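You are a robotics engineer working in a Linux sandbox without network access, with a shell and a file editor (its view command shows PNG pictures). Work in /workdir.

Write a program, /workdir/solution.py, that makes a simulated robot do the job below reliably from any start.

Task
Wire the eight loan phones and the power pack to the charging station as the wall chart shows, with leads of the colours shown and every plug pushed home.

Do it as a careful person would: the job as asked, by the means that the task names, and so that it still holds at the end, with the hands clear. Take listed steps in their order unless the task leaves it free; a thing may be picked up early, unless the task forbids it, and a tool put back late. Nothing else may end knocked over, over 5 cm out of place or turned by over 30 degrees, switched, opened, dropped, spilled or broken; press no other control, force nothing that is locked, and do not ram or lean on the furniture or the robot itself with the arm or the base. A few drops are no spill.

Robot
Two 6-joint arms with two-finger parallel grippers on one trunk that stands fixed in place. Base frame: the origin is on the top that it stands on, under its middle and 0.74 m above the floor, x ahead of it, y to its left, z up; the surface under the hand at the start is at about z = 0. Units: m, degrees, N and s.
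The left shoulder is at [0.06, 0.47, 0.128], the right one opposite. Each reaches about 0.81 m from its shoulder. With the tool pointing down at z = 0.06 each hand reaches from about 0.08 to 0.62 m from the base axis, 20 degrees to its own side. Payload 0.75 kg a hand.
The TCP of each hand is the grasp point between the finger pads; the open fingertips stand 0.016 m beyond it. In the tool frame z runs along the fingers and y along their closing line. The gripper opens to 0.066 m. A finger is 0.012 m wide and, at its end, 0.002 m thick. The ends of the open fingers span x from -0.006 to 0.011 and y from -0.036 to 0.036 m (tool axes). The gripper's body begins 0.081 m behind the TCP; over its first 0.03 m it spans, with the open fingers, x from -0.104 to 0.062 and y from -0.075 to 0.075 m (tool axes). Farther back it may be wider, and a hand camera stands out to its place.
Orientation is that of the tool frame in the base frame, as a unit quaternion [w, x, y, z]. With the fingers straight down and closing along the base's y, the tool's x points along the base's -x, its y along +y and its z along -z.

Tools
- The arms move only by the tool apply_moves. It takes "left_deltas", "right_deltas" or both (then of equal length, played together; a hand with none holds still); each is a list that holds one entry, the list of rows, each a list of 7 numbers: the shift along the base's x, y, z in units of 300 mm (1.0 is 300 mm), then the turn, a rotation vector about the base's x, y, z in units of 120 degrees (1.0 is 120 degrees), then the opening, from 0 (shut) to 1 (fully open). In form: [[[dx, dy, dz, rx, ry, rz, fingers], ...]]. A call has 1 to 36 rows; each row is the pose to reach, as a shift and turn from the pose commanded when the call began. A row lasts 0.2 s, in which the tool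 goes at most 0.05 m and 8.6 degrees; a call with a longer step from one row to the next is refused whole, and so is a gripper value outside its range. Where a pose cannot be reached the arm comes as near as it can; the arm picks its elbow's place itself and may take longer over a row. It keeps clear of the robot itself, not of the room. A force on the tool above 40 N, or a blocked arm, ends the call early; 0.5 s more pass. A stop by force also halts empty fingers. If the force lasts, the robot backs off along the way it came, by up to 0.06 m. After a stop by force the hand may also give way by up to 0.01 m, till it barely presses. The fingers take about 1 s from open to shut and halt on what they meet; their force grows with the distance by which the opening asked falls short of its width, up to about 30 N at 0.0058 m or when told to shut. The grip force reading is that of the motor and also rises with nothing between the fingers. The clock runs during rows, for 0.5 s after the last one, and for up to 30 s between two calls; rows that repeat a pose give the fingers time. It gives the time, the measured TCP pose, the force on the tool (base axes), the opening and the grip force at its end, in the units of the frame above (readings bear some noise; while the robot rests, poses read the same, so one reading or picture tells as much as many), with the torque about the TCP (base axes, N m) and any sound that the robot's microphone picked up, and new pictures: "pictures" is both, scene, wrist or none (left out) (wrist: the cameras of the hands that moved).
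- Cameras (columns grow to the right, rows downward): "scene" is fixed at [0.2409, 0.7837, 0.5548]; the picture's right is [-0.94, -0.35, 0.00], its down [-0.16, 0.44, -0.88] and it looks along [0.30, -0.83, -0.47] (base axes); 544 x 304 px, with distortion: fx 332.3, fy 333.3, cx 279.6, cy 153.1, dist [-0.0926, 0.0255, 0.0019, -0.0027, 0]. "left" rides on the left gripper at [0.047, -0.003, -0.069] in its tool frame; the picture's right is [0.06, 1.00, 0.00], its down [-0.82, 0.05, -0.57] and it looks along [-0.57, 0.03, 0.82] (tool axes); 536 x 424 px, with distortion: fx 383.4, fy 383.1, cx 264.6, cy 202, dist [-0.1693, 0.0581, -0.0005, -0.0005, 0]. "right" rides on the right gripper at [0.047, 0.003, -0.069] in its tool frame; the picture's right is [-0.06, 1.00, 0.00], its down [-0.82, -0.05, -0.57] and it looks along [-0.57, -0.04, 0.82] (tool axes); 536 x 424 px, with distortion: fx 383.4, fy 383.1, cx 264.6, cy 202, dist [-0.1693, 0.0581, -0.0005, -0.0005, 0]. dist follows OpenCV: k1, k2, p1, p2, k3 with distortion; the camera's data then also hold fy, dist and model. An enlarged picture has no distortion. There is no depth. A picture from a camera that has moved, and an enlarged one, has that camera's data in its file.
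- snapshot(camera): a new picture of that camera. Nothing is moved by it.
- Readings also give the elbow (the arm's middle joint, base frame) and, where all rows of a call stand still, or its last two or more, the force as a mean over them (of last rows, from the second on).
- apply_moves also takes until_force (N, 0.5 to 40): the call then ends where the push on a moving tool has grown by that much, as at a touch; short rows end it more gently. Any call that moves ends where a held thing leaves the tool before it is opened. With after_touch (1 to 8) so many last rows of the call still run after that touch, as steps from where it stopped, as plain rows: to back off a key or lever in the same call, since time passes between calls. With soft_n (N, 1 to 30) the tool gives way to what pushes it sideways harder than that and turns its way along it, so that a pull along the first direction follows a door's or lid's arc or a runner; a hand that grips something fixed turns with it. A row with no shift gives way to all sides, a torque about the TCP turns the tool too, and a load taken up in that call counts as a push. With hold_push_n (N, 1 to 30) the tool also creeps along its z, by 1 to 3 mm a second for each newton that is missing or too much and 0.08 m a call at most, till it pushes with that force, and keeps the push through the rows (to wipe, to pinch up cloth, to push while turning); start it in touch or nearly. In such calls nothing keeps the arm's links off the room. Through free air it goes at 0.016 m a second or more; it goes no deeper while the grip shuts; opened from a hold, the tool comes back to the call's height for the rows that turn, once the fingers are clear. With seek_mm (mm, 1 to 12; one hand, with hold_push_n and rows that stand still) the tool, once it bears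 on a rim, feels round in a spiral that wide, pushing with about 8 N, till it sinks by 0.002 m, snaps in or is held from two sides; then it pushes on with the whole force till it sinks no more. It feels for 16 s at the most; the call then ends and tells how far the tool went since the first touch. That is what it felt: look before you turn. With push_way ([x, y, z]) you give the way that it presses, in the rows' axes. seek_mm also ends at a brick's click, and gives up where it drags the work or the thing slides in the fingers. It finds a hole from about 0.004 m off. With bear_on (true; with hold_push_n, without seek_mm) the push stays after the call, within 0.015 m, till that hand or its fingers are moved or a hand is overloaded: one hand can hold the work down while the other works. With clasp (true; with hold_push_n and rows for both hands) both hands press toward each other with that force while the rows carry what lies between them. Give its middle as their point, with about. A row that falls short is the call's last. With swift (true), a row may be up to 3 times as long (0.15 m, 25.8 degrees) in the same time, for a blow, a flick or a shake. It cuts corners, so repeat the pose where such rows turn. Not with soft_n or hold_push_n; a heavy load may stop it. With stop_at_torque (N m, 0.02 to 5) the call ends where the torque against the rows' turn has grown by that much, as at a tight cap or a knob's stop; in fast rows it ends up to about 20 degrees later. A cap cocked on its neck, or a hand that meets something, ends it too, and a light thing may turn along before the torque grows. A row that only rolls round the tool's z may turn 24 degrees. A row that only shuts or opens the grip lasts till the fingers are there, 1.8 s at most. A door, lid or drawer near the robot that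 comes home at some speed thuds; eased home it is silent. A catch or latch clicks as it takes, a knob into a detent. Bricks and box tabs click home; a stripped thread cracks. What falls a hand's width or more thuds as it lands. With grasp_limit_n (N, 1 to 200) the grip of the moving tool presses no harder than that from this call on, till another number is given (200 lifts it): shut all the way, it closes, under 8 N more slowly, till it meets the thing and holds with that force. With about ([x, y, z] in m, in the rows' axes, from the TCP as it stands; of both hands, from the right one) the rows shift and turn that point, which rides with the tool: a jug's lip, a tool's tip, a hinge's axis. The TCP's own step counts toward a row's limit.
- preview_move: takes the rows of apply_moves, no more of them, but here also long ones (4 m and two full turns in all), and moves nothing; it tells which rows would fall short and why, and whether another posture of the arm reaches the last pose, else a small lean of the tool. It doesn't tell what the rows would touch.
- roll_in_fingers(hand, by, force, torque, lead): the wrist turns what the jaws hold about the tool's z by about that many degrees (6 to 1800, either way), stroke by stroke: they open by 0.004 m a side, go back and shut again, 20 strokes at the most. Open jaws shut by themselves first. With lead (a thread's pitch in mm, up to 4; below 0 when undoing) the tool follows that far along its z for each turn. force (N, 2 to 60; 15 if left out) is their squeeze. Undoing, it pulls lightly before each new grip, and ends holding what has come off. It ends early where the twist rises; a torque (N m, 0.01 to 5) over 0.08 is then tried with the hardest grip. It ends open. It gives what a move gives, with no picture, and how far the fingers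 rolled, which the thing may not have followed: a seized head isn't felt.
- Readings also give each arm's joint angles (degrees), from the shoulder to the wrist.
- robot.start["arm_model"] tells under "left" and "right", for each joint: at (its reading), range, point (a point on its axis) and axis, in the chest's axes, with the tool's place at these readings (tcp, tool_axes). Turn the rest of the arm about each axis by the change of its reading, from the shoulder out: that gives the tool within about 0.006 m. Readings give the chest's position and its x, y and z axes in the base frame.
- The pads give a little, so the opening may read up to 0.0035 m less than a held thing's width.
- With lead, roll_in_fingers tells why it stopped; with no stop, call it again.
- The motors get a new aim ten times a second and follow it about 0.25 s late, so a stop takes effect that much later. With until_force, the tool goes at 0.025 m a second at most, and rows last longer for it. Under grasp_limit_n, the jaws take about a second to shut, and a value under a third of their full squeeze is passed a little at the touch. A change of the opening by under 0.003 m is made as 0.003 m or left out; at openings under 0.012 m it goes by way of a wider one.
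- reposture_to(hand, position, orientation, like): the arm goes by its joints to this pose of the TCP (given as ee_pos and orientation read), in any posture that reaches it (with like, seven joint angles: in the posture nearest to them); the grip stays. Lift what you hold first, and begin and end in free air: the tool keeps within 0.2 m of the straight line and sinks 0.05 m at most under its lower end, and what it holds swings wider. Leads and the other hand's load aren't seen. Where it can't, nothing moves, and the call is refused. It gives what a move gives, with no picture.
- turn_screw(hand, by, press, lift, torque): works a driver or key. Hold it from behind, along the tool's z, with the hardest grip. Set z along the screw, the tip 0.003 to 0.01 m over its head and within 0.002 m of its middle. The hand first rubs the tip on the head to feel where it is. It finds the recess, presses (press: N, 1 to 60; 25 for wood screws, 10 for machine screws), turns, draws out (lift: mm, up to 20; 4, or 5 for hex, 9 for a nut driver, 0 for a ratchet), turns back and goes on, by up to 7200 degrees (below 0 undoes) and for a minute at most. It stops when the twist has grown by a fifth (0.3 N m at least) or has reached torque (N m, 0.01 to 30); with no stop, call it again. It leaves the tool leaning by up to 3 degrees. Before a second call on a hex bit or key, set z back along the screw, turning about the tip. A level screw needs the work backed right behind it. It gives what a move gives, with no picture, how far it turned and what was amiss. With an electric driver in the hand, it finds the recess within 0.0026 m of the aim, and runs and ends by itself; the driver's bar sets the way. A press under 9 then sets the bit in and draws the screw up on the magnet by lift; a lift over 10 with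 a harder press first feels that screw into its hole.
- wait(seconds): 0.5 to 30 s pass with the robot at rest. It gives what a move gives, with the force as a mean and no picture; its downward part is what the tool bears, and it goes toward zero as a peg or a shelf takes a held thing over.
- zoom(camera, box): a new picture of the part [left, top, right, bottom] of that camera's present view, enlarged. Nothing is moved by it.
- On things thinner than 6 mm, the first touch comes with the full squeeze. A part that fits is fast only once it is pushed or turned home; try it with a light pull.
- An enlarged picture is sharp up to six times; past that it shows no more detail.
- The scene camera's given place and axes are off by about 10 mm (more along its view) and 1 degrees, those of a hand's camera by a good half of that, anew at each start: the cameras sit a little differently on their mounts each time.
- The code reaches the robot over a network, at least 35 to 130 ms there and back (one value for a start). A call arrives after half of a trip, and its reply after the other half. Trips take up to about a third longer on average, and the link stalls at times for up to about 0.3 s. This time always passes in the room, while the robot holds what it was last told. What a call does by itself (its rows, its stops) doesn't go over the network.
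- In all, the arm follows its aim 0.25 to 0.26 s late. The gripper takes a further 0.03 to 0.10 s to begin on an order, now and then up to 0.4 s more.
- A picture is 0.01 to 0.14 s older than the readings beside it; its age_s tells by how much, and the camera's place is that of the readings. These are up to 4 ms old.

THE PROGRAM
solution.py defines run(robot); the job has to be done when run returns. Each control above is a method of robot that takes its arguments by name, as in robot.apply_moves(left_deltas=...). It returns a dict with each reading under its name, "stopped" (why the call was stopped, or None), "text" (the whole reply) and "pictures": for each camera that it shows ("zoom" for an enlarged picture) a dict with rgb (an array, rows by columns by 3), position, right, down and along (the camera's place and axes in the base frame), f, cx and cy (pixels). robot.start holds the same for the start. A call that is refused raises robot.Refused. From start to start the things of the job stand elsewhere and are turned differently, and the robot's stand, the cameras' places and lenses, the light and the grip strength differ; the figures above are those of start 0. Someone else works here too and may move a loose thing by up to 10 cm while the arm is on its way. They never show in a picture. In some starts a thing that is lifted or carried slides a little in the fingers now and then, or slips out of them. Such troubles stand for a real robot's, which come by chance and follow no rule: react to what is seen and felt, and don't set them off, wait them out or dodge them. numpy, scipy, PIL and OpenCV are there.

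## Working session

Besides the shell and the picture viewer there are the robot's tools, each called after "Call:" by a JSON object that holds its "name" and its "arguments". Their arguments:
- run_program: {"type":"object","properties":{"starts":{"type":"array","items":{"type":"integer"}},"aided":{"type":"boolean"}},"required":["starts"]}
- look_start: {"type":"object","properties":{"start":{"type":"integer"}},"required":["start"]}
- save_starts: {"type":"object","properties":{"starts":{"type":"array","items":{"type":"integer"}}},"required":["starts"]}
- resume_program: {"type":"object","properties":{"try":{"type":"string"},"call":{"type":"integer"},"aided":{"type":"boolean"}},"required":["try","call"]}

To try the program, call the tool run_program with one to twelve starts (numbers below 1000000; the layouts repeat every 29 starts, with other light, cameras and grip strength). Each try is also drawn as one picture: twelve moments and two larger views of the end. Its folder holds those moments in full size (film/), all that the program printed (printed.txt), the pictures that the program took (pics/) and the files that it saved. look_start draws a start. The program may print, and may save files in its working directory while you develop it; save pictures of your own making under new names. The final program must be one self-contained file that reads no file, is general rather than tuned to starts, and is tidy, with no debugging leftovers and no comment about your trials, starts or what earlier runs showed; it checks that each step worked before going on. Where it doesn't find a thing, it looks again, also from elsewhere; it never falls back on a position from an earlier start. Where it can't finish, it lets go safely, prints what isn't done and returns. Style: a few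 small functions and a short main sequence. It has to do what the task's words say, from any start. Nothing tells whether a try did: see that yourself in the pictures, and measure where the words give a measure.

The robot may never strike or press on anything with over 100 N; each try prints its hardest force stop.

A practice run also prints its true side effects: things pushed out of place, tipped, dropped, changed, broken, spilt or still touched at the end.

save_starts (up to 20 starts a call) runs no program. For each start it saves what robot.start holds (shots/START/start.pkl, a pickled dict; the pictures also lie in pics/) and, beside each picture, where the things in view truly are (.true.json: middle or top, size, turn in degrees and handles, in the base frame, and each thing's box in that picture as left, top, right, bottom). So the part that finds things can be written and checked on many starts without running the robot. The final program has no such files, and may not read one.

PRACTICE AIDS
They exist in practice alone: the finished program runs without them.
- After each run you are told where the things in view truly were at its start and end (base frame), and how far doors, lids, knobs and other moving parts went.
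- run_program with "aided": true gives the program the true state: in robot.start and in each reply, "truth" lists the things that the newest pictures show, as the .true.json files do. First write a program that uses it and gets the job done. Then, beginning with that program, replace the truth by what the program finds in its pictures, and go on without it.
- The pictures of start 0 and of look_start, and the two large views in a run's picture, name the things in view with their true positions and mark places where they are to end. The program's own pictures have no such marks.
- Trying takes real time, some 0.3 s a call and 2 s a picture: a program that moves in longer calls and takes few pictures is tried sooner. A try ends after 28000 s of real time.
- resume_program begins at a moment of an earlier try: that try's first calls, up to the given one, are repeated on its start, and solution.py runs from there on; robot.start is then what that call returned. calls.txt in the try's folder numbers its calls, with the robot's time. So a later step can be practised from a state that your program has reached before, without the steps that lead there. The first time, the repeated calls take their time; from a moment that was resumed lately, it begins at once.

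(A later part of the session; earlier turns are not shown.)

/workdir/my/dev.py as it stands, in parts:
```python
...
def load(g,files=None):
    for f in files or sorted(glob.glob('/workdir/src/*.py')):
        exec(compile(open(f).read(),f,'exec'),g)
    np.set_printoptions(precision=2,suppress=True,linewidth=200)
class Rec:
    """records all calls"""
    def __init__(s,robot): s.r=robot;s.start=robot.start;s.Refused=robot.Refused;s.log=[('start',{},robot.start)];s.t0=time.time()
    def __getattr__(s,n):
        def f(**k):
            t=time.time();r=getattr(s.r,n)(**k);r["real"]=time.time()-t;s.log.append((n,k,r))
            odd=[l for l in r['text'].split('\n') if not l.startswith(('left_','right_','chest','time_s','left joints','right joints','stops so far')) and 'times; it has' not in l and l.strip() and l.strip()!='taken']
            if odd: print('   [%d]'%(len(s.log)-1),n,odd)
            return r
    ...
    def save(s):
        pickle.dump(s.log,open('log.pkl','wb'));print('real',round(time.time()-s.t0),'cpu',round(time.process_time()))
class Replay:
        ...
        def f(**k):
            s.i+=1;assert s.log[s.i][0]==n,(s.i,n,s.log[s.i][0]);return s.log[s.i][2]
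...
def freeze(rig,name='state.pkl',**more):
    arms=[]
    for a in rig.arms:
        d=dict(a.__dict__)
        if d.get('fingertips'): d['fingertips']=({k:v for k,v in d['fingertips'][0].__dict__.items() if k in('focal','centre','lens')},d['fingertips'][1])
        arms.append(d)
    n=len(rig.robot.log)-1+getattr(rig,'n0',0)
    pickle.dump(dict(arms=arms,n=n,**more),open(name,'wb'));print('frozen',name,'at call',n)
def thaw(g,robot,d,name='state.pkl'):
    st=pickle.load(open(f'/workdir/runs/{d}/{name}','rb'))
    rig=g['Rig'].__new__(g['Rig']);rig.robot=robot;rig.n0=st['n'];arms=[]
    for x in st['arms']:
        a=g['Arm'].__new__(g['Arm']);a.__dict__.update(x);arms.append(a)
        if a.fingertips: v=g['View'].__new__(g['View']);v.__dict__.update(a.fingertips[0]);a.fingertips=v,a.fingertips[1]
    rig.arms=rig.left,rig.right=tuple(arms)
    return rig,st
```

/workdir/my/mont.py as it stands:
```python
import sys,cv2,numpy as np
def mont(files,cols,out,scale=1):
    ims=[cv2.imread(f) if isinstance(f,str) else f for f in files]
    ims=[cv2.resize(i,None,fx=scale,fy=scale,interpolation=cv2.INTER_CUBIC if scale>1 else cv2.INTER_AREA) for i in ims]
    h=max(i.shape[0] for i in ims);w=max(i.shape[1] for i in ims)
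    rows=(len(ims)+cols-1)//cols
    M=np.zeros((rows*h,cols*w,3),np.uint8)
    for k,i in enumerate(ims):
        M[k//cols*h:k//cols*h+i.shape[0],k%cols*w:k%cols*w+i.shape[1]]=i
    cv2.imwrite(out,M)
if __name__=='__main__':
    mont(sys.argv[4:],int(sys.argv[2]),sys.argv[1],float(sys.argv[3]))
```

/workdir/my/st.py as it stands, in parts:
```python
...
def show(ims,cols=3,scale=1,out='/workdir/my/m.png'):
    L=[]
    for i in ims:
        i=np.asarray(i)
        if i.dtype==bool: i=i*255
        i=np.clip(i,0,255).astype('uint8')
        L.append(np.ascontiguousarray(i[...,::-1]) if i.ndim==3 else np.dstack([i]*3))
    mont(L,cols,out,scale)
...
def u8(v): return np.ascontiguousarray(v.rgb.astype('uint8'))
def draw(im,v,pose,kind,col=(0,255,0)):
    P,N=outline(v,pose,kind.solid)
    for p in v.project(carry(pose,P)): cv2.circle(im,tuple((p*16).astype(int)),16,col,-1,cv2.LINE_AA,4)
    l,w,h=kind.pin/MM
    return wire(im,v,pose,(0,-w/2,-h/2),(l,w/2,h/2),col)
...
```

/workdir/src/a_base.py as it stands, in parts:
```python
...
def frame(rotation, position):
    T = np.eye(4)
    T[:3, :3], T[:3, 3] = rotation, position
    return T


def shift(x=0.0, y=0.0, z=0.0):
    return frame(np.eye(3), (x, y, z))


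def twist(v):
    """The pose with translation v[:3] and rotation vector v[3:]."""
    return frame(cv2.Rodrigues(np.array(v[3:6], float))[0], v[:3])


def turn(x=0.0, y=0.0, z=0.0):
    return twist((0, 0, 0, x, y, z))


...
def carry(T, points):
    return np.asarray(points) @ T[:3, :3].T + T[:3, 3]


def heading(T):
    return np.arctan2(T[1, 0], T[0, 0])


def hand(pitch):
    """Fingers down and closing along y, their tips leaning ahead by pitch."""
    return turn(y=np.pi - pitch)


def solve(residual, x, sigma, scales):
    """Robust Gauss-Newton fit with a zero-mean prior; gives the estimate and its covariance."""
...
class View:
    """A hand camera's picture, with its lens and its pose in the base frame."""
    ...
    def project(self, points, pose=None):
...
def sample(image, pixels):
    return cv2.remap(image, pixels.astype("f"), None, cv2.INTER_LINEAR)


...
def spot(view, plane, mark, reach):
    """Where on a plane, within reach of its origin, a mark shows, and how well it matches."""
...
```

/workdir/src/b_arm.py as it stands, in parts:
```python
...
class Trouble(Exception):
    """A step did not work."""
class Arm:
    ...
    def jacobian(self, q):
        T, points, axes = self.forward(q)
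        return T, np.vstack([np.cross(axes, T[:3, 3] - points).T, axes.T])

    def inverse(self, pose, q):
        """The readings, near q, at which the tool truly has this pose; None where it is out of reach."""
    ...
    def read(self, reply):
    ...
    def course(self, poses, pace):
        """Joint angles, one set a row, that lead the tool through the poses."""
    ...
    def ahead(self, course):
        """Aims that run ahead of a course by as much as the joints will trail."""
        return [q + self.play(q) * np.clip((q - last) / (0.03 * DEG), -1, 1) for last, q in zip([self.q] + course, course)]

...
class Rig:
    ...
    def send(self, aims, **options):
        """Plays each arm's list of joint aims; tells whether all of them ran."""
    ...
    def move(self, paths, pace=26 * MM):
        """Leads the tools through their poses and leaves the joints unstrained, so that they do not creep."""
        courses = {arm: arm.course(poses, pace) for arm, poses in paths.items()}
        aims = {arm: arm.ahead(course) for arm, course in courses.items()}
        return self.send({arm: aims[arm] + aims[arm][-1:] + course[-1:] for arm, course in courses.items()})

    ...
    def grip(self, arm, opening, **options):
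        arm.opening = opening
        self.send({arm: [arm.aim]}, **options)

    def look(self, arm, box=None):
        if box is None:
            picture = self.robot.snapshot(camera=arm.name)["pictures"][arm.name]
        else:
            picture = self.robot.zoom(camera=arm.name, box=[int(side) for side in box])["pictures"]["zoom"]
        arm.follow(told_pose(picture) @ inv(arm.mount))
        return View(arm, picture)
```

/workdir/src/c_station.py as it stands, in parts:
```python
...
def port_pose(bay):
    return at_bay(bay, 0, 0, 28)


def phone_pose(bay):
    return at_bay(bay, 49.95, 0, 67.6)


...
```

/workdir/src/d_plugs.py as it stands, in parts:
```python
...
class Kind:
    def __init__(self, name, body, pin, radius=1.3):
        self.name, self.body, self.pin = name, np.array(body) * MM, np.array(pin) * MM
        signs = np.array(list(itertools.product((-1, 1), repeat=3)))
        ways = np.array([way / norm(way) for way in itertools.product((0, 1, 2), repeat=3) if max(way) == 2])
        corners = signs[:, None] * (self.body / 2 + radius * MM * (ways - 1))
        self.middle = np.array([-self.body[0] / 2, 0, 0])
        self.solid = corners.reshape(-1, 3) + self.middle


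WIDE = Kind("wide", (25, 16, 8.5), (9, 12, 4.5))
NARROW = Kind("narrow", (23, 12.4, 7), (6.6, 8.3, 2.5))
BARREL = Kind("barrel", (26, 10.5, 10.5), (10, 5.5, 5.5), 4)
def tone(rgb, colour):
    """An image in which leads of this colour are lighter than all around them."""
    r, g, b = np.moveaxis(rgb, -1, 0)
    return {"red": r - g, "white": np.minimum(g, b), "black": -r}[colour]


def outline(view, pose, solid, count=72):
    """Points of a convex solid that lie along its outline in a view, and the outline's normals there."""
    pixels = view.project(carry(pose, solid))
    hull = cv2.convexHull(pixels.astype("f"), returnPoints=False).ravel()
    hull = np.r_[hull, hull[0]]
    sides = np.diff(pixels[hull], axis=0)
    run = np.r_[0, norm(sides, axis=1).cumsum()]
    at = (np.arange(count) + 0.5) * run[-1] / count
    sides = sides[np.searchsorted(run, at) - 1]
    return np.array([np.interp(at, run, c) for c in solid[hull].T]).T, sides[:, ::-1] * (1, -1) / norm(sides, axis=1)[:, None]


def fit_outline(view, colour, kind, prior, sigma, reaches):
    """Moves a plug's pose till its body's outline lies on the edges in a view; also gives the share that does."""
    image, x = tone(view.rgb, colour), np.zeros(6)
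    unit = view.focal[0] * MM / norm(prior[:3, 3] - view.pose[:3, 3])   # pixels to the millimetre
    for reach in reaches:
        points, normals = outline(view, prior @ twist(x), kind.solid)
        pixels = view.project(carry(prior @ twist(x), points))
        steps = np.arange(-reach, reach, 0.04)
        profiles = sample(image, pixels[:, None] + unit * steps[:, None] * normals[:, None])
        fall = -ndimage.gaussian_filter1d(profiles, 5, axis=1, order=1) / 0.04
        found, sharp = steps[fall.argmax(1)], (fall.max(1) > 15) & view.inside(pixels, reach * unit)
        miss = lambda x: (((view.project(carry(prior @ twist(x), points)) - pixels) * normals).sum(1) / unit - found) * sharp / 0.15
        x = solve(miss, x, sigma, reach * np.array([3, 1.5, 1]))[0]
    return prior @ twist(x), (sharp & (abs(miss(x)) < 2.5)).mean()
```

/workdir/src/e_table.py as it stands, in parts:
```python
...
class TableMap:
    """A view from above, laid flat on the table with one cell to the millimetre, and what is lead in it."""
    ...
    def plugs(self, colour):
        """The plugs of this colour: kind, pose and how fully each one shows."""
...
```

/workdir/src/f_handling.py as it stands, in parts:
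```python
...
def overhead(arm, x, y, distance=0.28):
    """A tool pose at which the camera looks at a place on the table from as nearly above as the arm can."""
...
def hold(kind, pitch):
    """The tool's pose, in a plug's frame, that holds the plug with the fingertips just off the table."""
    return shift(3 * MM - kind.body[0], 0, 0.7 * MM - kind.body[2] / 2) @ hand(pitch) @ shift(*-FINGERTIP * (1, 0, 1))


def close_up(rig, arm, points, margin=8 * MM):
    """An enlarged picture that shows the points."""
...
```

```bash
cd /workdir && cat >> src/f_handling.py <<'E'


def reach_pitch(arm, kind, plug_poses):
    """The lean of the fingers with which the arm reaches a plug in all these poses."""
    for pitch in np.array([25, 30, 20, 35, 10, 0]) * DEG:
        postures = [arm.inverse(pose @ hold(kind, pitch), arm.q) for pose in plug_poses]
        if all(q is not None and q[2] > 25 * DEG for q in postures):
            return pitch
    raise Trouble(f"out of the {arm.name} arm's reach")


def refit(view, colour, kind, pose, place, height, tilt, yaw, reaches):
    sigma = np.array([place * MM, place * MM, height * MM, tilt * DEG, tilt * DEG, yaw * DEG])
    pose, share = fit_outline(view, colour, kind, pose, sigma, reaches)
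    note("fit", view, colour=colour, kind=kind.name, pose=pose, share=share)
    return pose, share


def pick(rig, arm, colour, kind, pose, pitch):
    """Takes a plug from the table; gives its pose in the tool's frame."""
    arm.opening = 40 * MM
    rig.move({arm: [pose @ shift(-0.03, 0, 0.07) @ hold(kind, pitch), pose @ shift(-0.02, 0, 0.022) @ hold(kind, pitch)]})
    view = close_up(rig, arm, carry(pose, kind.solid), 15 * MM)
    pose, share = refit(view, colour, kind, pose, 4, 0.5, 2, 8, (5, 3, 2, 1))
    arm.opening = kind.body[1] + 12 * MM
    rig.move({arm: [pose @ shift(-0.002, 0, 0.012) @ hold(kind, pitch), pose @ hold(kind, pitch)]}, 8 * MM)
    rig.grip(arm, 0)
    view = close_up(rig, arm, carry(pose, kind.solid))
    pose2, share = refit(view, colour, kind, pose, 2, 0.5, 2, 4, (3, 2, 1))
    note("grasp", None, width=arm.width / MM, moved=gap(pose, pose2) / U, inhand=gap(inv(hold(kind, pitch)), inv(arm.tool) @ pose2) / U)
    return inv(arm.tool) @ pose2


def thrust(arm, q, held, force):
    """How far the joints' aims have to lie beyond them for the held plug to push along its pin."""
    T, J = arm.jacobian(q + arm.offsets)
    plug = T @ held
    return J.T @ np.r_[plug[:3, 0], np.cross((plug - T)[:3, 3], plug[:3, 0])] * force / STIFFNESS


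def insert(rig, arm, colour, kind, held, socket):
    mouth = socket @ shift(-kind.pin[0])
    at = lambda x, y=0, z=0: mouth @ shift(x * MM, y * MM, z * MM) @ inv(held)
    height = socket[2, 3] + 25 * MM
    rig.move({arm: [shift(z=height - 4 * MM) @ arm.tool, at(-25, 0, 25), at(-14)]}, 20 * MM)
    view = close_up(rig, arm, np.r_[carry(arm.tool @ held, kind.solid), [socket[:3, 3]]])
    pose, share = refit(view, colour, kind, arm.tool @ held, 0.5, 0.5, 2, 2, (2, 1))
    mark = {WIDE: PORT, NARROW: SOCKET, BARREL: JACK}[kind]
    point, score = spot(view, socket @ UPRIGHT, mark, 3 * MM)
    note("before", None, slip=gap(arm.tool @ held, pose) / U, port=None if point is None else carry(inv(socket), point) / MM, score=score)
    held = inv(arm.tool) @ pose
    where = lambda: gap(np.eye(4), inv(mouth) @ arm.tool @ held) / U
    bias = np.array([0, 0.5])
    for want in ((0, 0), (0, -1.2), (0, 1.2), (1.2, 0), (-1.2, 0), (0, -2.2), (0, 2.2)):
        y, z = want + bias
        aims = arm.ahead(arm.course([at(x, y, z) for x in (-4.6, -4.5, -2.5, -1, 0.5)], 6 * MM))
        rig.send({arm: aims + [aims[-1] + thrust(arm, aims[-1], held, force) for force in (2.5, 5, 8)]})
        note("peck", None, want=want, at=where(), force=arm.force)
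        force = 8
        while where()[0] > (0.8 if force == 8 else 2) and force < 30 and "snap" not in rig.reply["text"]:
            force += 4
            x, y, z = where()[:3]
            aims = arm.ahead(arm.course([at(x + 1, y, z), at(x + 2, y, z)], 6 * MM))
            rig.send({arm: [aim + thrust(arm, aim, held, force) for aim in aims]})
            note("push", None, F=force, at=where(), force=arm.force, snap="snap" in rig.reply["text"])
        if "snap" in rig.reply["text"]:
            break
        bias += 0.3 * (want - where()[1:3])
    else:
        raise Trouble("the plug did not go in")
    rig.send({arm: [(arm.aim + arm.q) / 2, arm.q]})
    view = close_up(rig, arm, carry(socket, kind.solid))
    pose, share = refit(view, colour, kind, socket, 3, 0.3, 2, 2, (3, 2, 1))
    note("seated", None, at=where(), seen=gap(socket, pose) / U)
    rig.grip(arm, kind.body[1] + 12 * MM)
    rig.move({arm: [arm.tool @ shift(z=-0.04)]}, 15 * MM)
E
cat >> my/dev.py <<'E'
NOTES=[];U=np.repeat([.001,np.pi/180],3);CUR={}
def note(what,view=None,**k):
    r=CUR.get('robot');n=len(r.log)-1+CUR.get('n0',0) if r else 0
    t=next((x[2]['time_s'] for x in r.log[::-1] if 'time_s' in x[2]),0) if r else 0
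    v=None if view is None else dict(view.__dict__,arm=view.arm.name,rgb=view.rgb.astype('uint8'),grey=None)
    if r:
        with open('notes.pkl','ab') as f: pickle.dump(dict(k,what=what,view=v,n=n,t=t),f)
        with open('out.txt','a') as f: print('%d %.0fs'%(n,t),what,*[f'{a}={np.round(b,2) if isinstance(b,(float,np.floating)) else b}' for a,b in k.items() if np.size(b)<13 and not a.startswith('_')] ,file=f) if True else 0
E
python - <<'E'
s=open('/workdir/my/dev.py').read()
s=s.replace("s.t0=time.time()\n","s.t0=time.time();CUR['robot']=s\n",1).replace("rig.n0=st['n'];","rig.n0=CUR['n0']=st['n'];")
s=s.replace("if np.size(b)<13 and not a.startswith('_')","if not a.startswith('_') and np.size(b)<13")
s=s.replace("if odd: print('   [%d]'%(len(s.log)-1),n,odd)","if odd: note('   reply',None,text=' | '.join(odd)[:300])")
s=s.replace("s.log.append((n,k,r))","s.log.append((n,k,{a:b for a,b in r.items() if a!='pictures'}))")
open('/workdir/my/dev.py','w').write(s)
E
cat >> my/st.py <<'E'
def notes(d):
    out=[];f=open(f'/workdir/runs/{d}/notes.pkl','rb')
    while True:
        try: n=pickle.load(f)
        except Exception: return out
        if n['view']: o=View.__new__(View);o.__dict__.update(n['view']);n['view']=o
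        out.append(n)
def fl(v):
    v.rgb=v.rgb.astype('f');v.grey=v.rgb.mean(2);return v
KN={k.name:k for k in (WIDE,NARROW,BARREL)}
def pic(n):
    v=n['view'];im=u8(v)
    if 'pose' in n and 'kind' in n: draw(im,v,n['pose'],KN[n['kind']])
    cv2.putText(im,'%d %s %s'%(n['n'],n['what'],'%.2f'%n['share'] if 'share' in n else ''),(5,25),0,.8,(0,255,255),2)
    return im
E
cat > my/v.py <<'E'
from st import *
a=sys.argv;N=[n for n in notes(a[1]) if n['view'] and (a[2]=='all' or n['what'] in a[2].split(',')) and (len(a)<6 or int(a[5])<=n['n']<=int(a[6]))]
show([pic(n) for n in N],int(a[3]),float(a[4]))
E
cat > solution.py <<'E'
import sys;sys.path.insert(0,'/workdir/my')
from dev import *;load(globals())

def run(robot):
    robot=Rec(robot)
    try:
        rig,st=thaw(globals(),robot,'018_start21');a,R=rig.arms
        rig.move({R:[shift(-.15,-.38,.2)@hand(0)]})
        P=[]
        for c,k,T,s in sorted(st['found'],key=lambda f:-f[3]):
            if all(norm((T-p[2])[:3,3])>.012 for p in P) and c!='black': P.append((c,k,T))
        W,N=[sorted([p for p in P if p[1]==k],key=lambda p:-p[2][1,3]) for k in('wide','narrow')]
        for (c,k,T),b in ((W[0],1),(W[2],2),(N[0],2),(W[1],3),(N[2],3),(N[1],1)):
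            kind=WIDE if k=='wide' else NARROW;socket=port_pose(b) if k=='wide' else phone_pose(b)
            arm=a;arm.opening=OPEN
            rig.move({a:[shift(z=.05)@a.tool,overhead(a,T[0,3]-.03,T[1,3])]});v=rig.look(a);m=TableMap(v)
            T2=min([p for kk,p,s in m.plugs(c) if kk is kind],key=lambda p:norm((p-T)[:3,3]))
            note('over',v,colour=c,kind=k,pose=T2,bay=b,moved=gap(T,T2)/U)
            pitch=reach_pitch(a,kind,[T2,socket])
            held=pick(rig,a,c,kind,T2,pitch)
            insert(rig,a,c,kind,held,socket)
        arm.opening=OPEN
        rig.move({a:[shift(z=.05)@a.tool,overhead(a,-.1,.18)]});note('over',rig.look(a))
        freeze(rig)
    except Exception: traceback.print_exc(file=sys.stdout)
    robot.save()
E
```

```text
(no output)
```

Call:
{"name": "resume_program", "arguments": {"try": "018_start21", "call": 52}}

```text
start 21: the program ran to its end; ended at 77 s after 17 calls; force stops 0; side effects: cs white lead a is still touched; cs white lead is still touched; picture: runs/019_start21/film.png
truly, at the start (base frame, m): white lead middle [0.25, 0.247, 0.002]; wide plug middle [0.338, 0.282, 0.004], turned -81.0 degrees; narrow plug middle [0.344, 0.242, 0.004], turned -81.0 degrees; red lead middle [0.275, 0.145, 0.002]; wide plug middle [0.368, 0.168, 0.004], turned -88.0 degrees; narrow plug middle [0.369, 0.128, 0.004], turned -88.0 degrees; white lead middle [0.283, 0.075, 0.002]; wide plug middle [0.376, 0.096, 0.004], turned -90.0 degrees; narrow plug middle [0.376, 0.056, 0.004], turned -90.0 degrees; red lead middle [0.236, 0.004, 0.002]; wide plug middle [0.329, 0.025, 0.004], turned -90.0 degrees; narrow plug middle [0.328, -0.015, 0.004], turned -90.0 degrees; red lead middle [0.256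, -0.077, 0.002]; wide plug middle [0.348, -0.052, 0.004], turned -87.0 degrees; narrow plug middle [0.35, -0.092, 0.004], turned -87.0 degrees; white lead middle [0.262, -0.149, 0.002]
truly, at the end (base frame, m): white lead middle [0.403, 0.199, 0.111]; wide plug middle [0.447, 0.226, 0.072], turned -86.0 degrees; narrow plug middle [0.414, 0.241, 0.017], turned -68.0 degrees; red lead middle [0.275, 0.145, 0.002]; wide plug middle [0.368, 0.168, 0.004], turned -88.0 degrees; white lead middle [0.283, 0.075, 0.002]; wide plug middle [0.376, 0.096, 0.004], turned -90.0 degrees; red lead middle [0.236, 0.004, 0.002]; wide plug middle [0.329, 0.025, 0.004], turned -90.0 degrees; narrow plug middle [0.328, -0.015, 0.004], turned -90.0 degrees; red lead middle [0.256, -0.077, 0.002]; white lead middle [0.262, -0.149, 0.002]; white lead middle [0.3, -0.224, 0.002]; wide plug middle [0.391, -0.198, 0.004], turned -87.0 degrees; narrow plug middle [0.393, -0.238, 0.004], turned -87.0 degrees; red lead middle [0.254, -0.293, 0.002]
Traceback (most recent call last):
  File "solution.py", line 21, in run
    insert(rig,a,c,kind,held,socket)
    ~~~~~~^^^^^^^^^^^^^^^^^^^^^^^^^^
  File "/workdir/src/f_handling.py", line 91, in insert
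    rig.send({arm: [aim + thrust(arm, aim, held, force) for aim in aims]})
    ~~~~~~~~^^^^^^^^^^^^^^^^^^^^^^^^^^^^^^^^^^^^^^^^^^^^^^^^^^^^^^^^^^^^^^
  File "/workdir/src/b_arm.py", line 129, in send
    reply = self.robot.apply_moves(**{f"{arm.name}_deltas": arm.rows(rows) for arm, rows in part.items()}, **options)
  File "/workdir/my/dev.py", line 12, in f
    t=time.time();r=getattr(s.r,n)(**k);r["real"]=time.time()-t;s.log.append((n,k,{a:b for a,b in r.items() if a!='pictures'}))
                    ~~~~~~~~~~~~~~^^^^^
Refused: row 1 steps farther than a row can; nothing moved
real 33 cpu 1
```

```bash
cd /workdir && cat runs/019_start21/out.txt; cd my; python v.py 019_start21 all 4 .9
```

```text
55 60s over colour=white kind=wide bay=1 moved=[ 0.44 -0.73  0.    0.    0.    0.  ]
57 63s fit colour=white kind=wide share=0.92
60 66s fit colour=white kind=wide share=0.81
60 66s grasp width=14.8 moved=[ 0.99  2.02 -0.8   0.15 -1.91 -0.07] inhand=[ 0.78  0.49  4.17 -0.24 -1.71  0.01]
62 70s fit colour=white kind=wide share=0.74
62 70s before slip=[ 0.64  0.06 -0.36 -0.35 -0.83 -0.41] port=[0.   0.22 0.37] score=0.949999988079071
63 72s peck want=(0, 0) at=[ 2.39  0.85  3.19 -0.25 -0.34  0.06] force=[-15.6   5.9   5.3]
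64 73s push F=12 at=[ 2.43  1.13  3.23 -0.05 -0.19 -0.39] force=[-30.9  11.2  -0.4] snap=False
65 74s push F=16 at=[ 2.64  1.12  3.34 -0.05 -0.21 -0.37] force=[-33.5  11.6   2.3] snap=False
66 75s push F=20 at=[ 4.71  1.    4.73  0.06 -0.45 -0.46] force=[-36.1  11.1   2.5] snap=False
67 76s push F=24 at=[21.96  0.73 15.54 -0.62 -2.83 -0.81] force=[-18.5   2.7   3.2] snap=False
68 77s push F=28 at=[58.63 10.46 39.13 -0.83 -5.87 -0.32] force=[-11.    9.7  -1.1] snap=False
```

View /workdir/my/m.png

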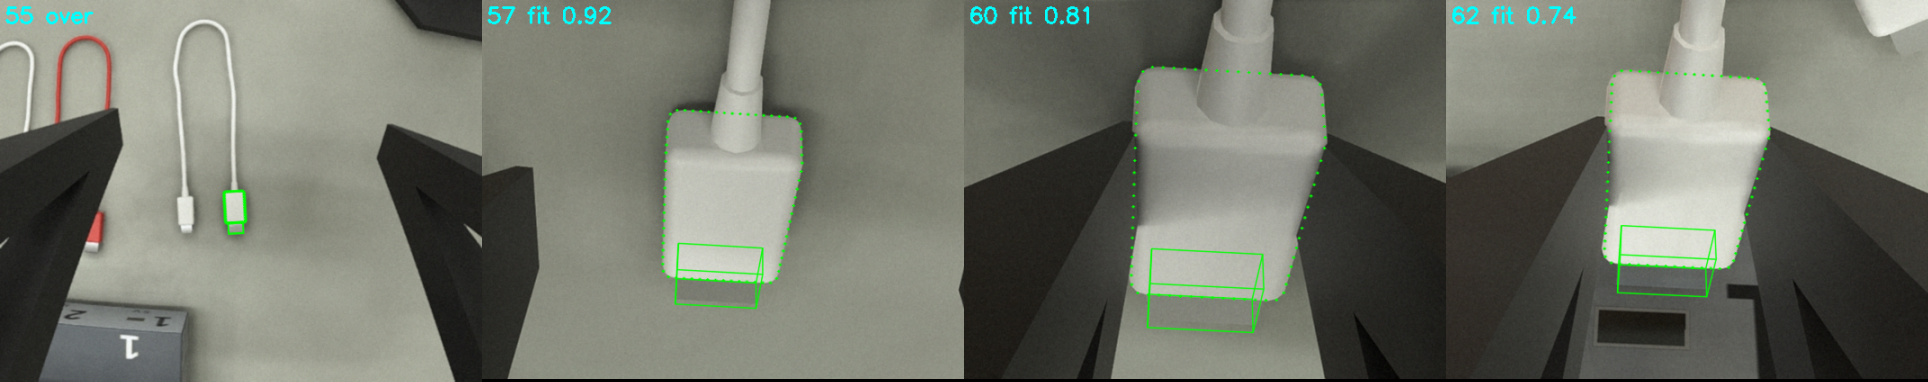

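```bash
cd /workdir && cat > solution.py <<'E'
import sys;sys.path.insert(0,'/workdir/my')
from dev import *;load(globals())

def run(robot):
    robot=Rec(robot)
    try:
        rig,st=thaw(globals(),robot,'018_start21');L,R=rig.arms
        rig.move({R:[shift(-.15,-.38,.2)@hand(0)]})
        P=[]
        for c,k,T,s in sorted(st['found'],key=lambda f:-f[3]):
            if all(norm((T-p[2])[:3,3])>.012 for p in P) and s>.7: P.append((c,k,T))
        W,N,B=[sorted([p for p in P if p[1]==k],key=lambda p:-p[2][1,3]) for k in('wide','narrow','barrel')]
        for i,(c,k,T) in enumerate((W[0],N[0],W[1],N[1],B[0],B[1])):
            kind={'wide':WIDE,'narrow':NARROW,'barrel':BARREL}[k];a=R if k=='barrel' else L
            mid=T@shift(*kind.middle)
            for yaw,p,d in ((0,25,.125),(0,28,.11),(-40*a.side,20,.12),(-80*a.side,20,.12),(0,0,.11),(0,-30,.11)):
                goal=mid@turn(z=yaw*DEG)@hand(p*DEG)@shift(*-carry(a.camera,(0,0,d)))
                try: rig.move({a:[goal]})
                except Trouble: continue
                v=close_up(rig,a,carry(T,kind.solid),12*MM)
                note('cal',v,colour=c,kind=k,pose=T,i=i,miss=gap(goal,a.tool)/U)
    except Exception: traceback.print_exc(file=sys.stdout)
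    robot.save()
E
```

```text
(no output)
```

Call:
{"name": "resume_program", "arguments": {"try": "018_start21", "call": 52}}

```text
start 21: the program ran to its end; ended at 162 s after 71 calls; force stops 0; side effects: cs pack is still touched; picture: runs/020_start21/film.png
truly, at the start (base frame, m): white lead middle [0.25, 0.247, 0.002]; wide plug middle [0.338, 0.282, 0.004], turned -81.0 degrees; narrow plug middle [0.344, 0.242, 0.004], turned -81.0 degrees; red lead middle [0.275, 0.145, 0.002]; wide plug middle [0.368, 0.168, 0.004], turned -88.0 degrees; narrow plug middle [0.369, 0.128, 0.004], turned -88.0 degrees; white lead middle [0.283, 0.075, 0.002]; wide plug middle [0.376, 0.096, 0.004], turned -90.0 degrees; narrow plug middle [0.376, 0.056, 0.004], turned -90.0 degrees; red lead middle [0.236, 0.004, 0.002]; wide plug middle [0.329, 0.025, 0.004], turned -90.0 degrees; narrow plug middle [0.328, -0.015, 0.004], turned -90.0 degrees; red lead middle [0.256, -0.077, 0.002]; wide plug middle [0.348, -0.052, 0.004], turned -87.0 degrees; narrow plug middle [0.35, -0.092, 0.004], turned -87.0 degrees; white lead middle [0.262, -0.149, 0.002]
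truly, at the end (base frame, m): white lead middle [0.25, 0.248, 0.002]; wide plug middle [0.339, 0.282, 0.004], turned -82.0 degrees; narrow plug middle [0.344, 0.242, 0.004], turned -81.0 degrees; red lead middle [0.275, 0.145, 0.002]; wide plug middle [0.368, 0.168, 0.004], turned -90.0 degrees; white lead middle [0.282, 0.076, 0.002]; narrow plug middle [0.376, 0.056, 0.004], turned -90.0 degrees; red lead middle [0.236, 0.004, 0.002]; wide plug middle [0.329, 0.025, 0.004], turned -90.0 degrees; narrow plug middle [0.328, -0.015, 0.004], turned -90.0 degrees; red lead middle [0.256, -0.077, 0.002]; wide plug middle [0.348, -0.052, 0.004], turned -87.0 degrees; narrow plug middle [0.35, -0.092, 0.004], turned -87.0 degrees; white lead middle [0.262, -0.149, 0.002]; wide plug middle [0.354, -0.124, 0.004], turned -87.0 degrees; narrow plug middle [0.355, -0.163, 0.004], turned -87.0 degrees
real 103 cpu 2
```

```bash
cd /workdir/my && cat > t1.py <<'E'
from st import *
N=[n for n in notes('020_start21') if n['what']=='cal']
print(len(N));print(np.array([n['miss'][:3] for n in N]).std(0))
show([n['view'].rgb for n in N if n['i'] in(1,2,4)],6,.6)
E
python t1.py
```

```text
35
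[1.72 1.04 1.41]
```

View /workdir/my/m.png

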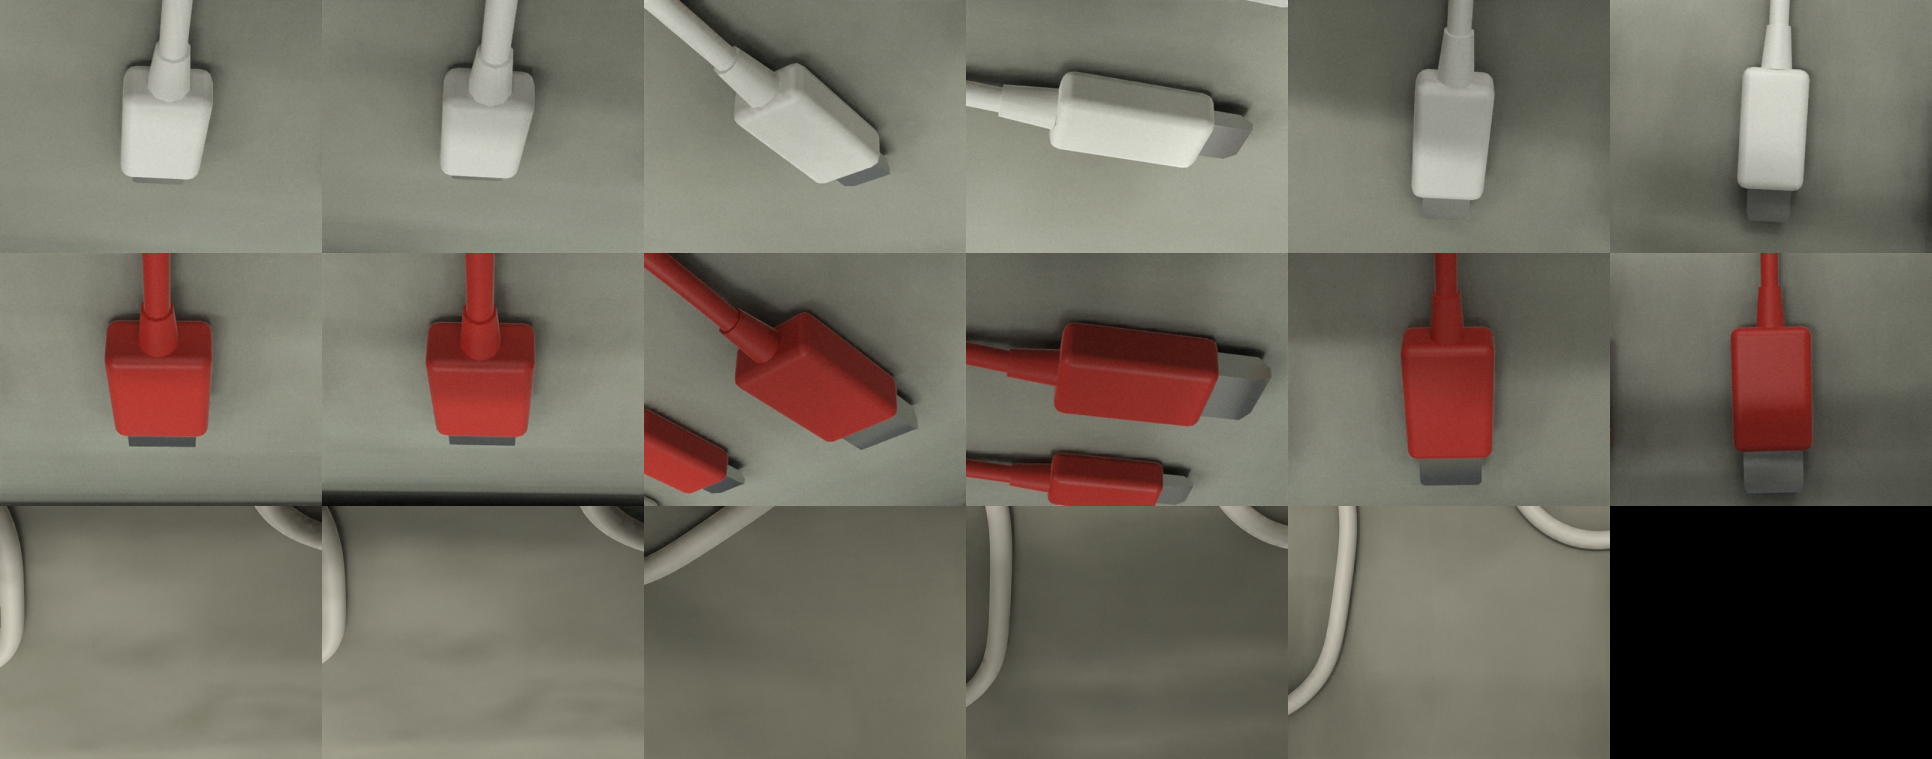

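```bash
cd /workdir/my && cat > t1.py <<'E'
from st import *
N=[n for n in notes('020_start21') if n['what']=='cal']
def edges(view,colour,solid,pose,reach=1):
    image=tone(view.rgb,colour);unit=view.focal[0]*MM/norm(pose[:3,3]-view.pose[:3,3])
    points,normals=outline(view,pose,solid,150);pixels=view.project(carry(pose,points));steps=np.arange(-reach,reach,.01)
    pr=sample(image,pixels[:,None]+unit*steps[:,None]*normals[:,None]);fall=-ndimage.gaussian_filter1d(pr,15,axis=1,order=1)/.01
    ok=fall.max(1)>15
    return (pixels+unit*steps[fall.argmax(1)][:,None]*normals)[ok],normals[ok],unit
for i in range(4):
    M=[n for n in N if n['i']==i];k=KN[M[0]['kind']];c=M[0]['colour'];P=[]
    for n in M:
        v=fl(n['view']);p,s=fit_outline(v,c,k,n['pose'],[.004,.004,.004,.005,.005,.1],(4,3,2,1,1));P.append(p)
        print(c,k.name,p[:3,3]/MM,round(heading(p)/DEG,1),round(s,2))
    P=[fit_outline(n['view'],c,k,n['pose'],[.004,.004,.00001,.005,.005,.1],(4,3,2,1,1))[0] for n in M]
    E=[edges(n['view'],c,k.solid,p) for n,p in zip(M,P)]
    def res(x):
        kk=Kind('',k.body/MM+x[:3],(1,1,1),1.3+x[3]);r=[]
        for j,(n,p,(px,nr,u)) in enumerate(zip(M,P,E)):
            a=x[4+3*j:];q=n['view'].project(carry(p@twist((a[0]*MM,a[1]*MM,x[2]/2*MM,0,0,a[2]*DEG)),kk.solid))
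            hull=cv2.convexHull((q).astype('f'),returnPoints=False).ravel();h=q[hull];d=np.roll(h,-1,0)-h;nn=d[:,::-1]*(1,-1)/norm(d,axis=1)[:,None]
            r.append((px@nn.T-(h*nn).sum(1)).max(1)/u/.05)
        return np.concatenate(r)
    x,_=solve(res,np.zeros(4+3*len(M)),np.ones(4+3*len(M)),[5,3,2,1,1,1,1])
    print('dims',k.body/MM+x[:3],1.3+x[3],np.median(abs(res(x)))*.05)
show([n['view'].rgb for n in N if n['i']==5],6,.6)
E
python t1.py
```

```text
white wide [-74.33 345.74   4.09] 5.6 0.94
white wide [-74.38 345.54   4.11] 5.5 0.96
white wide [-73.87 344.61   3.57] 5.7 0.9
white wide [-75.87 343.88   3.3 ] 5.5 0.94
white wide [-74.56 345.9    3.26] 5.6 0.92
white wide [-75.37 345.79   3.06] 5.5 0.96
dims [24.96 16.01  8.86] 1.8537078094611434 0.029114572703097447
white narrow [-71.01 305.68   3.45] 5.6 0.89
white narrow [-71.12 305.93   3.63] 5.6 0.93
white narrow [-69.73 304.54   2.57] 5.7 0.86
white narrow [-71.98 303.34   2.44] 5.5 0.96
white narrow [-70.92 306.07   2.99] 5.6 0.9
white narrow [-71.39 305.92   2.4 ] 5.5 0.97
dims [23.   12.52  7.32] 1.8763611909752773 0.02573349261339468
red wide [-51.39 228.05   3.44] -1.9 0.92
red wide [-51.7  227.88   3.78] -1.9 0.92
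red wide [-51.74 226.22   2.88] -1.7 0.92
red wide [-53.88 225.74   2.99] -1.9 0.99
red wide [-51.65 227.83   2.89] -1.9 0.93
red wide [-52.92 228.02   2.2 ] -1.9 0.94
dims [24.82 15.89  8.72] 1.7763460089016863 0.031133728642130466
red narrow [-52.47 188.04   2.77] -2.1 0.89
red narrow [-52.79 187.9    3.06] -2.2 0.89
red narrow [-52.65 186.2    2.18] -1.5 0.89
red narrow [-54.85 185.05   2.11] -1.8 0.94
red narrow [-53.4  188.15   2.08] -1.8 0.9
red narrow [-53.99 188.17   1.46] -1.8 0.97
dims [22.94 12.38  7.21] 1.785334212875535 0.025638598750913323
```

View /workdir/my/m.png

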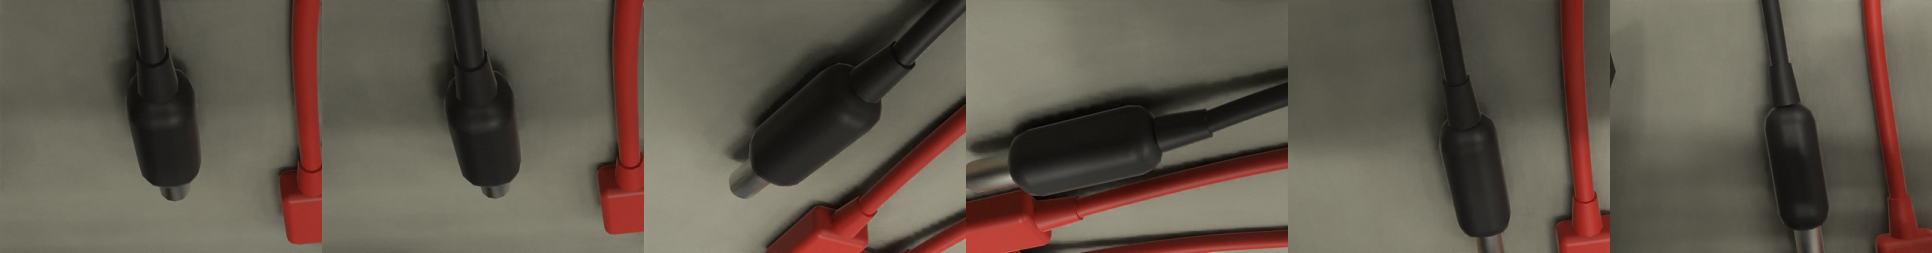

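```bash
cd /workdir && python - <<'E'
s=open('src/d_plugs.py').read()
s=s.replace('radius=1.3','radius').replace('(25, 16, 8.5), (9, 12, 4.5))','(24.9, 15.95, 8.8), (9, 12, 4.5), 1.8)').replace('(23, 12.4, 7), (6.6, 8.3, 2.5))','(23, 12.45, 7.25), (6.6, 8.3, 2.5), 1.8)')
s=s.replace('def fit_outline(view, colour, kind, prior, sigma, reaches):','def fit_outline(view, colour, kind, prior, sigma, reaches, gripped=False):')
s=s.replace('''        pixels = view.project(carry(prior @ twist(x), points))
''','''        bare = ~(gripped & (abs(points - kind.middle)[:, 0] < kind.body[0] / 2 - 2.5 * MM))
        points, normals = points[bare], normals[bare]
        pixels = view.project(carry(prior @ twist(x), points))
''').replace('count=72','count=100')
open('src/d_plugs.py','w').write(s)
E
cd my; sed -i 's/for i in range(4):/for i in (0,3,5):/; /^show/d' t1.py; cat >> t1.py <<'E'
ims=[]
for n in M[2:]:
    kk=Kind('',k.body/MM+x[:3],(10,5.5,5.5),1.3+x[3]);p,s=fit_outline(n['view'],c,kk,n['pose'],[.004,.004,.004,.005,.005,.1],(4,3,2,1,1));print(p[:3,3]/MM,s);ims.append(draw(u8(n['view']),n['view'],p,kk))
for n in notes('019_start21'):
    if n['what']=='fit':
        v=fl(n['view'])
        for g in (False,True):
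            p,s=fit_outline(v,'white',WIDE,n['pose'],[.004,.004,.004,.03,.03,.1],(2,1,.5,.5),g);print(n['n'],g,p[:3,3]/MM,gap(n['pose'],p)/U,s)
        ims.append(draw(u8(v),v,p,WIDE))
show(ims,4,.8)
E
python t1.py
```

```text
white wide [-75.5  345.58   4.75] 5.6 0.95
white wide [-75.6  345.37   4.7 ] 5.5 0.97
white wide [-75.37 345.46   4.72] 5.7 0.94
white wide [-76.44 345.26   4.36] 5.3 0.94
white wide [-75.37 345.79   4.34] 5.6 0.93
white wide [-75.49 345.76   4.01] 5.5 0.95
dims [24.99 16.05  8.82] 1.8606709076593333 0.03471158452381615
red narrow [-53.58 188.07   3.4 ] -1.9 0.89
red narrow [-53.73 187.93   3.53] -2.0 0.89
red narrow [-53.93 187.15   3.25] -1.6 0.9
red narrow [-55.33 186.77   3.33] -1.7 0.94
red narrow [-53.86 188.14   2.8 ] -1.9 0.91
red narrow [-54.   188.16   1.91] -1.8 0.98
dims [22.86 12.39  7.17] 1.735848192187837 0.027524195313727535
black barrel [ -85.55 -298.93    3.64] 1.3 0.89
black barrel [ -85.52 -298.97    3.66] 1.3 0.87
black barrel [ -94.45 -302.04    8.43] 3.1 0.66
black barrel [ -89.48 -310.34   16.69] 6.2 0.64
black barrel [ -84.85 -293.28    3.89] 10.7 0.48
black barrel [ -83.82 -293.46   -0.22] 7.0 0.58
dims [24.7   9.95 10.47] 2.5897100713356327 0.1345954754266722
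[ -91.05 -299.58    5.13] 0.7
[ -90.12 -306.36   13.67] 0.54
[ -82.49 -293.18    4.6 ] 0.53
[ -87.39 -294.72   -2.33] 0.44
57 False [-75.44 345.17   5.16] [-0.95 -0.12  0.78  0.07 -0.25 -0.  ] 0.92
57 True [-75.69 345.12   5.31] [-1.19 -0.17  0.94  0.01  0.   -0.06] 0.8787878787878788
60 False [-73.68 347.33   3.84] [-0.18  0.01  0.27 -0.1  -1.14 -0.41] 0.88
60 True [-75.72 346.85   4.96] [-2.21 -0.47  1.39 -0.06  1.79 -0.02] 0.8636363636363636
62 False [-24.75 274.38  29.61] [-0.55  0.08  0.49  0.32 -0.62  0.15] 0.9
62 True [-27.03 274.03  30.88] [-2.83 -0.28  1.75  0.38  2.61  0.47] 0.8636363636363636
```

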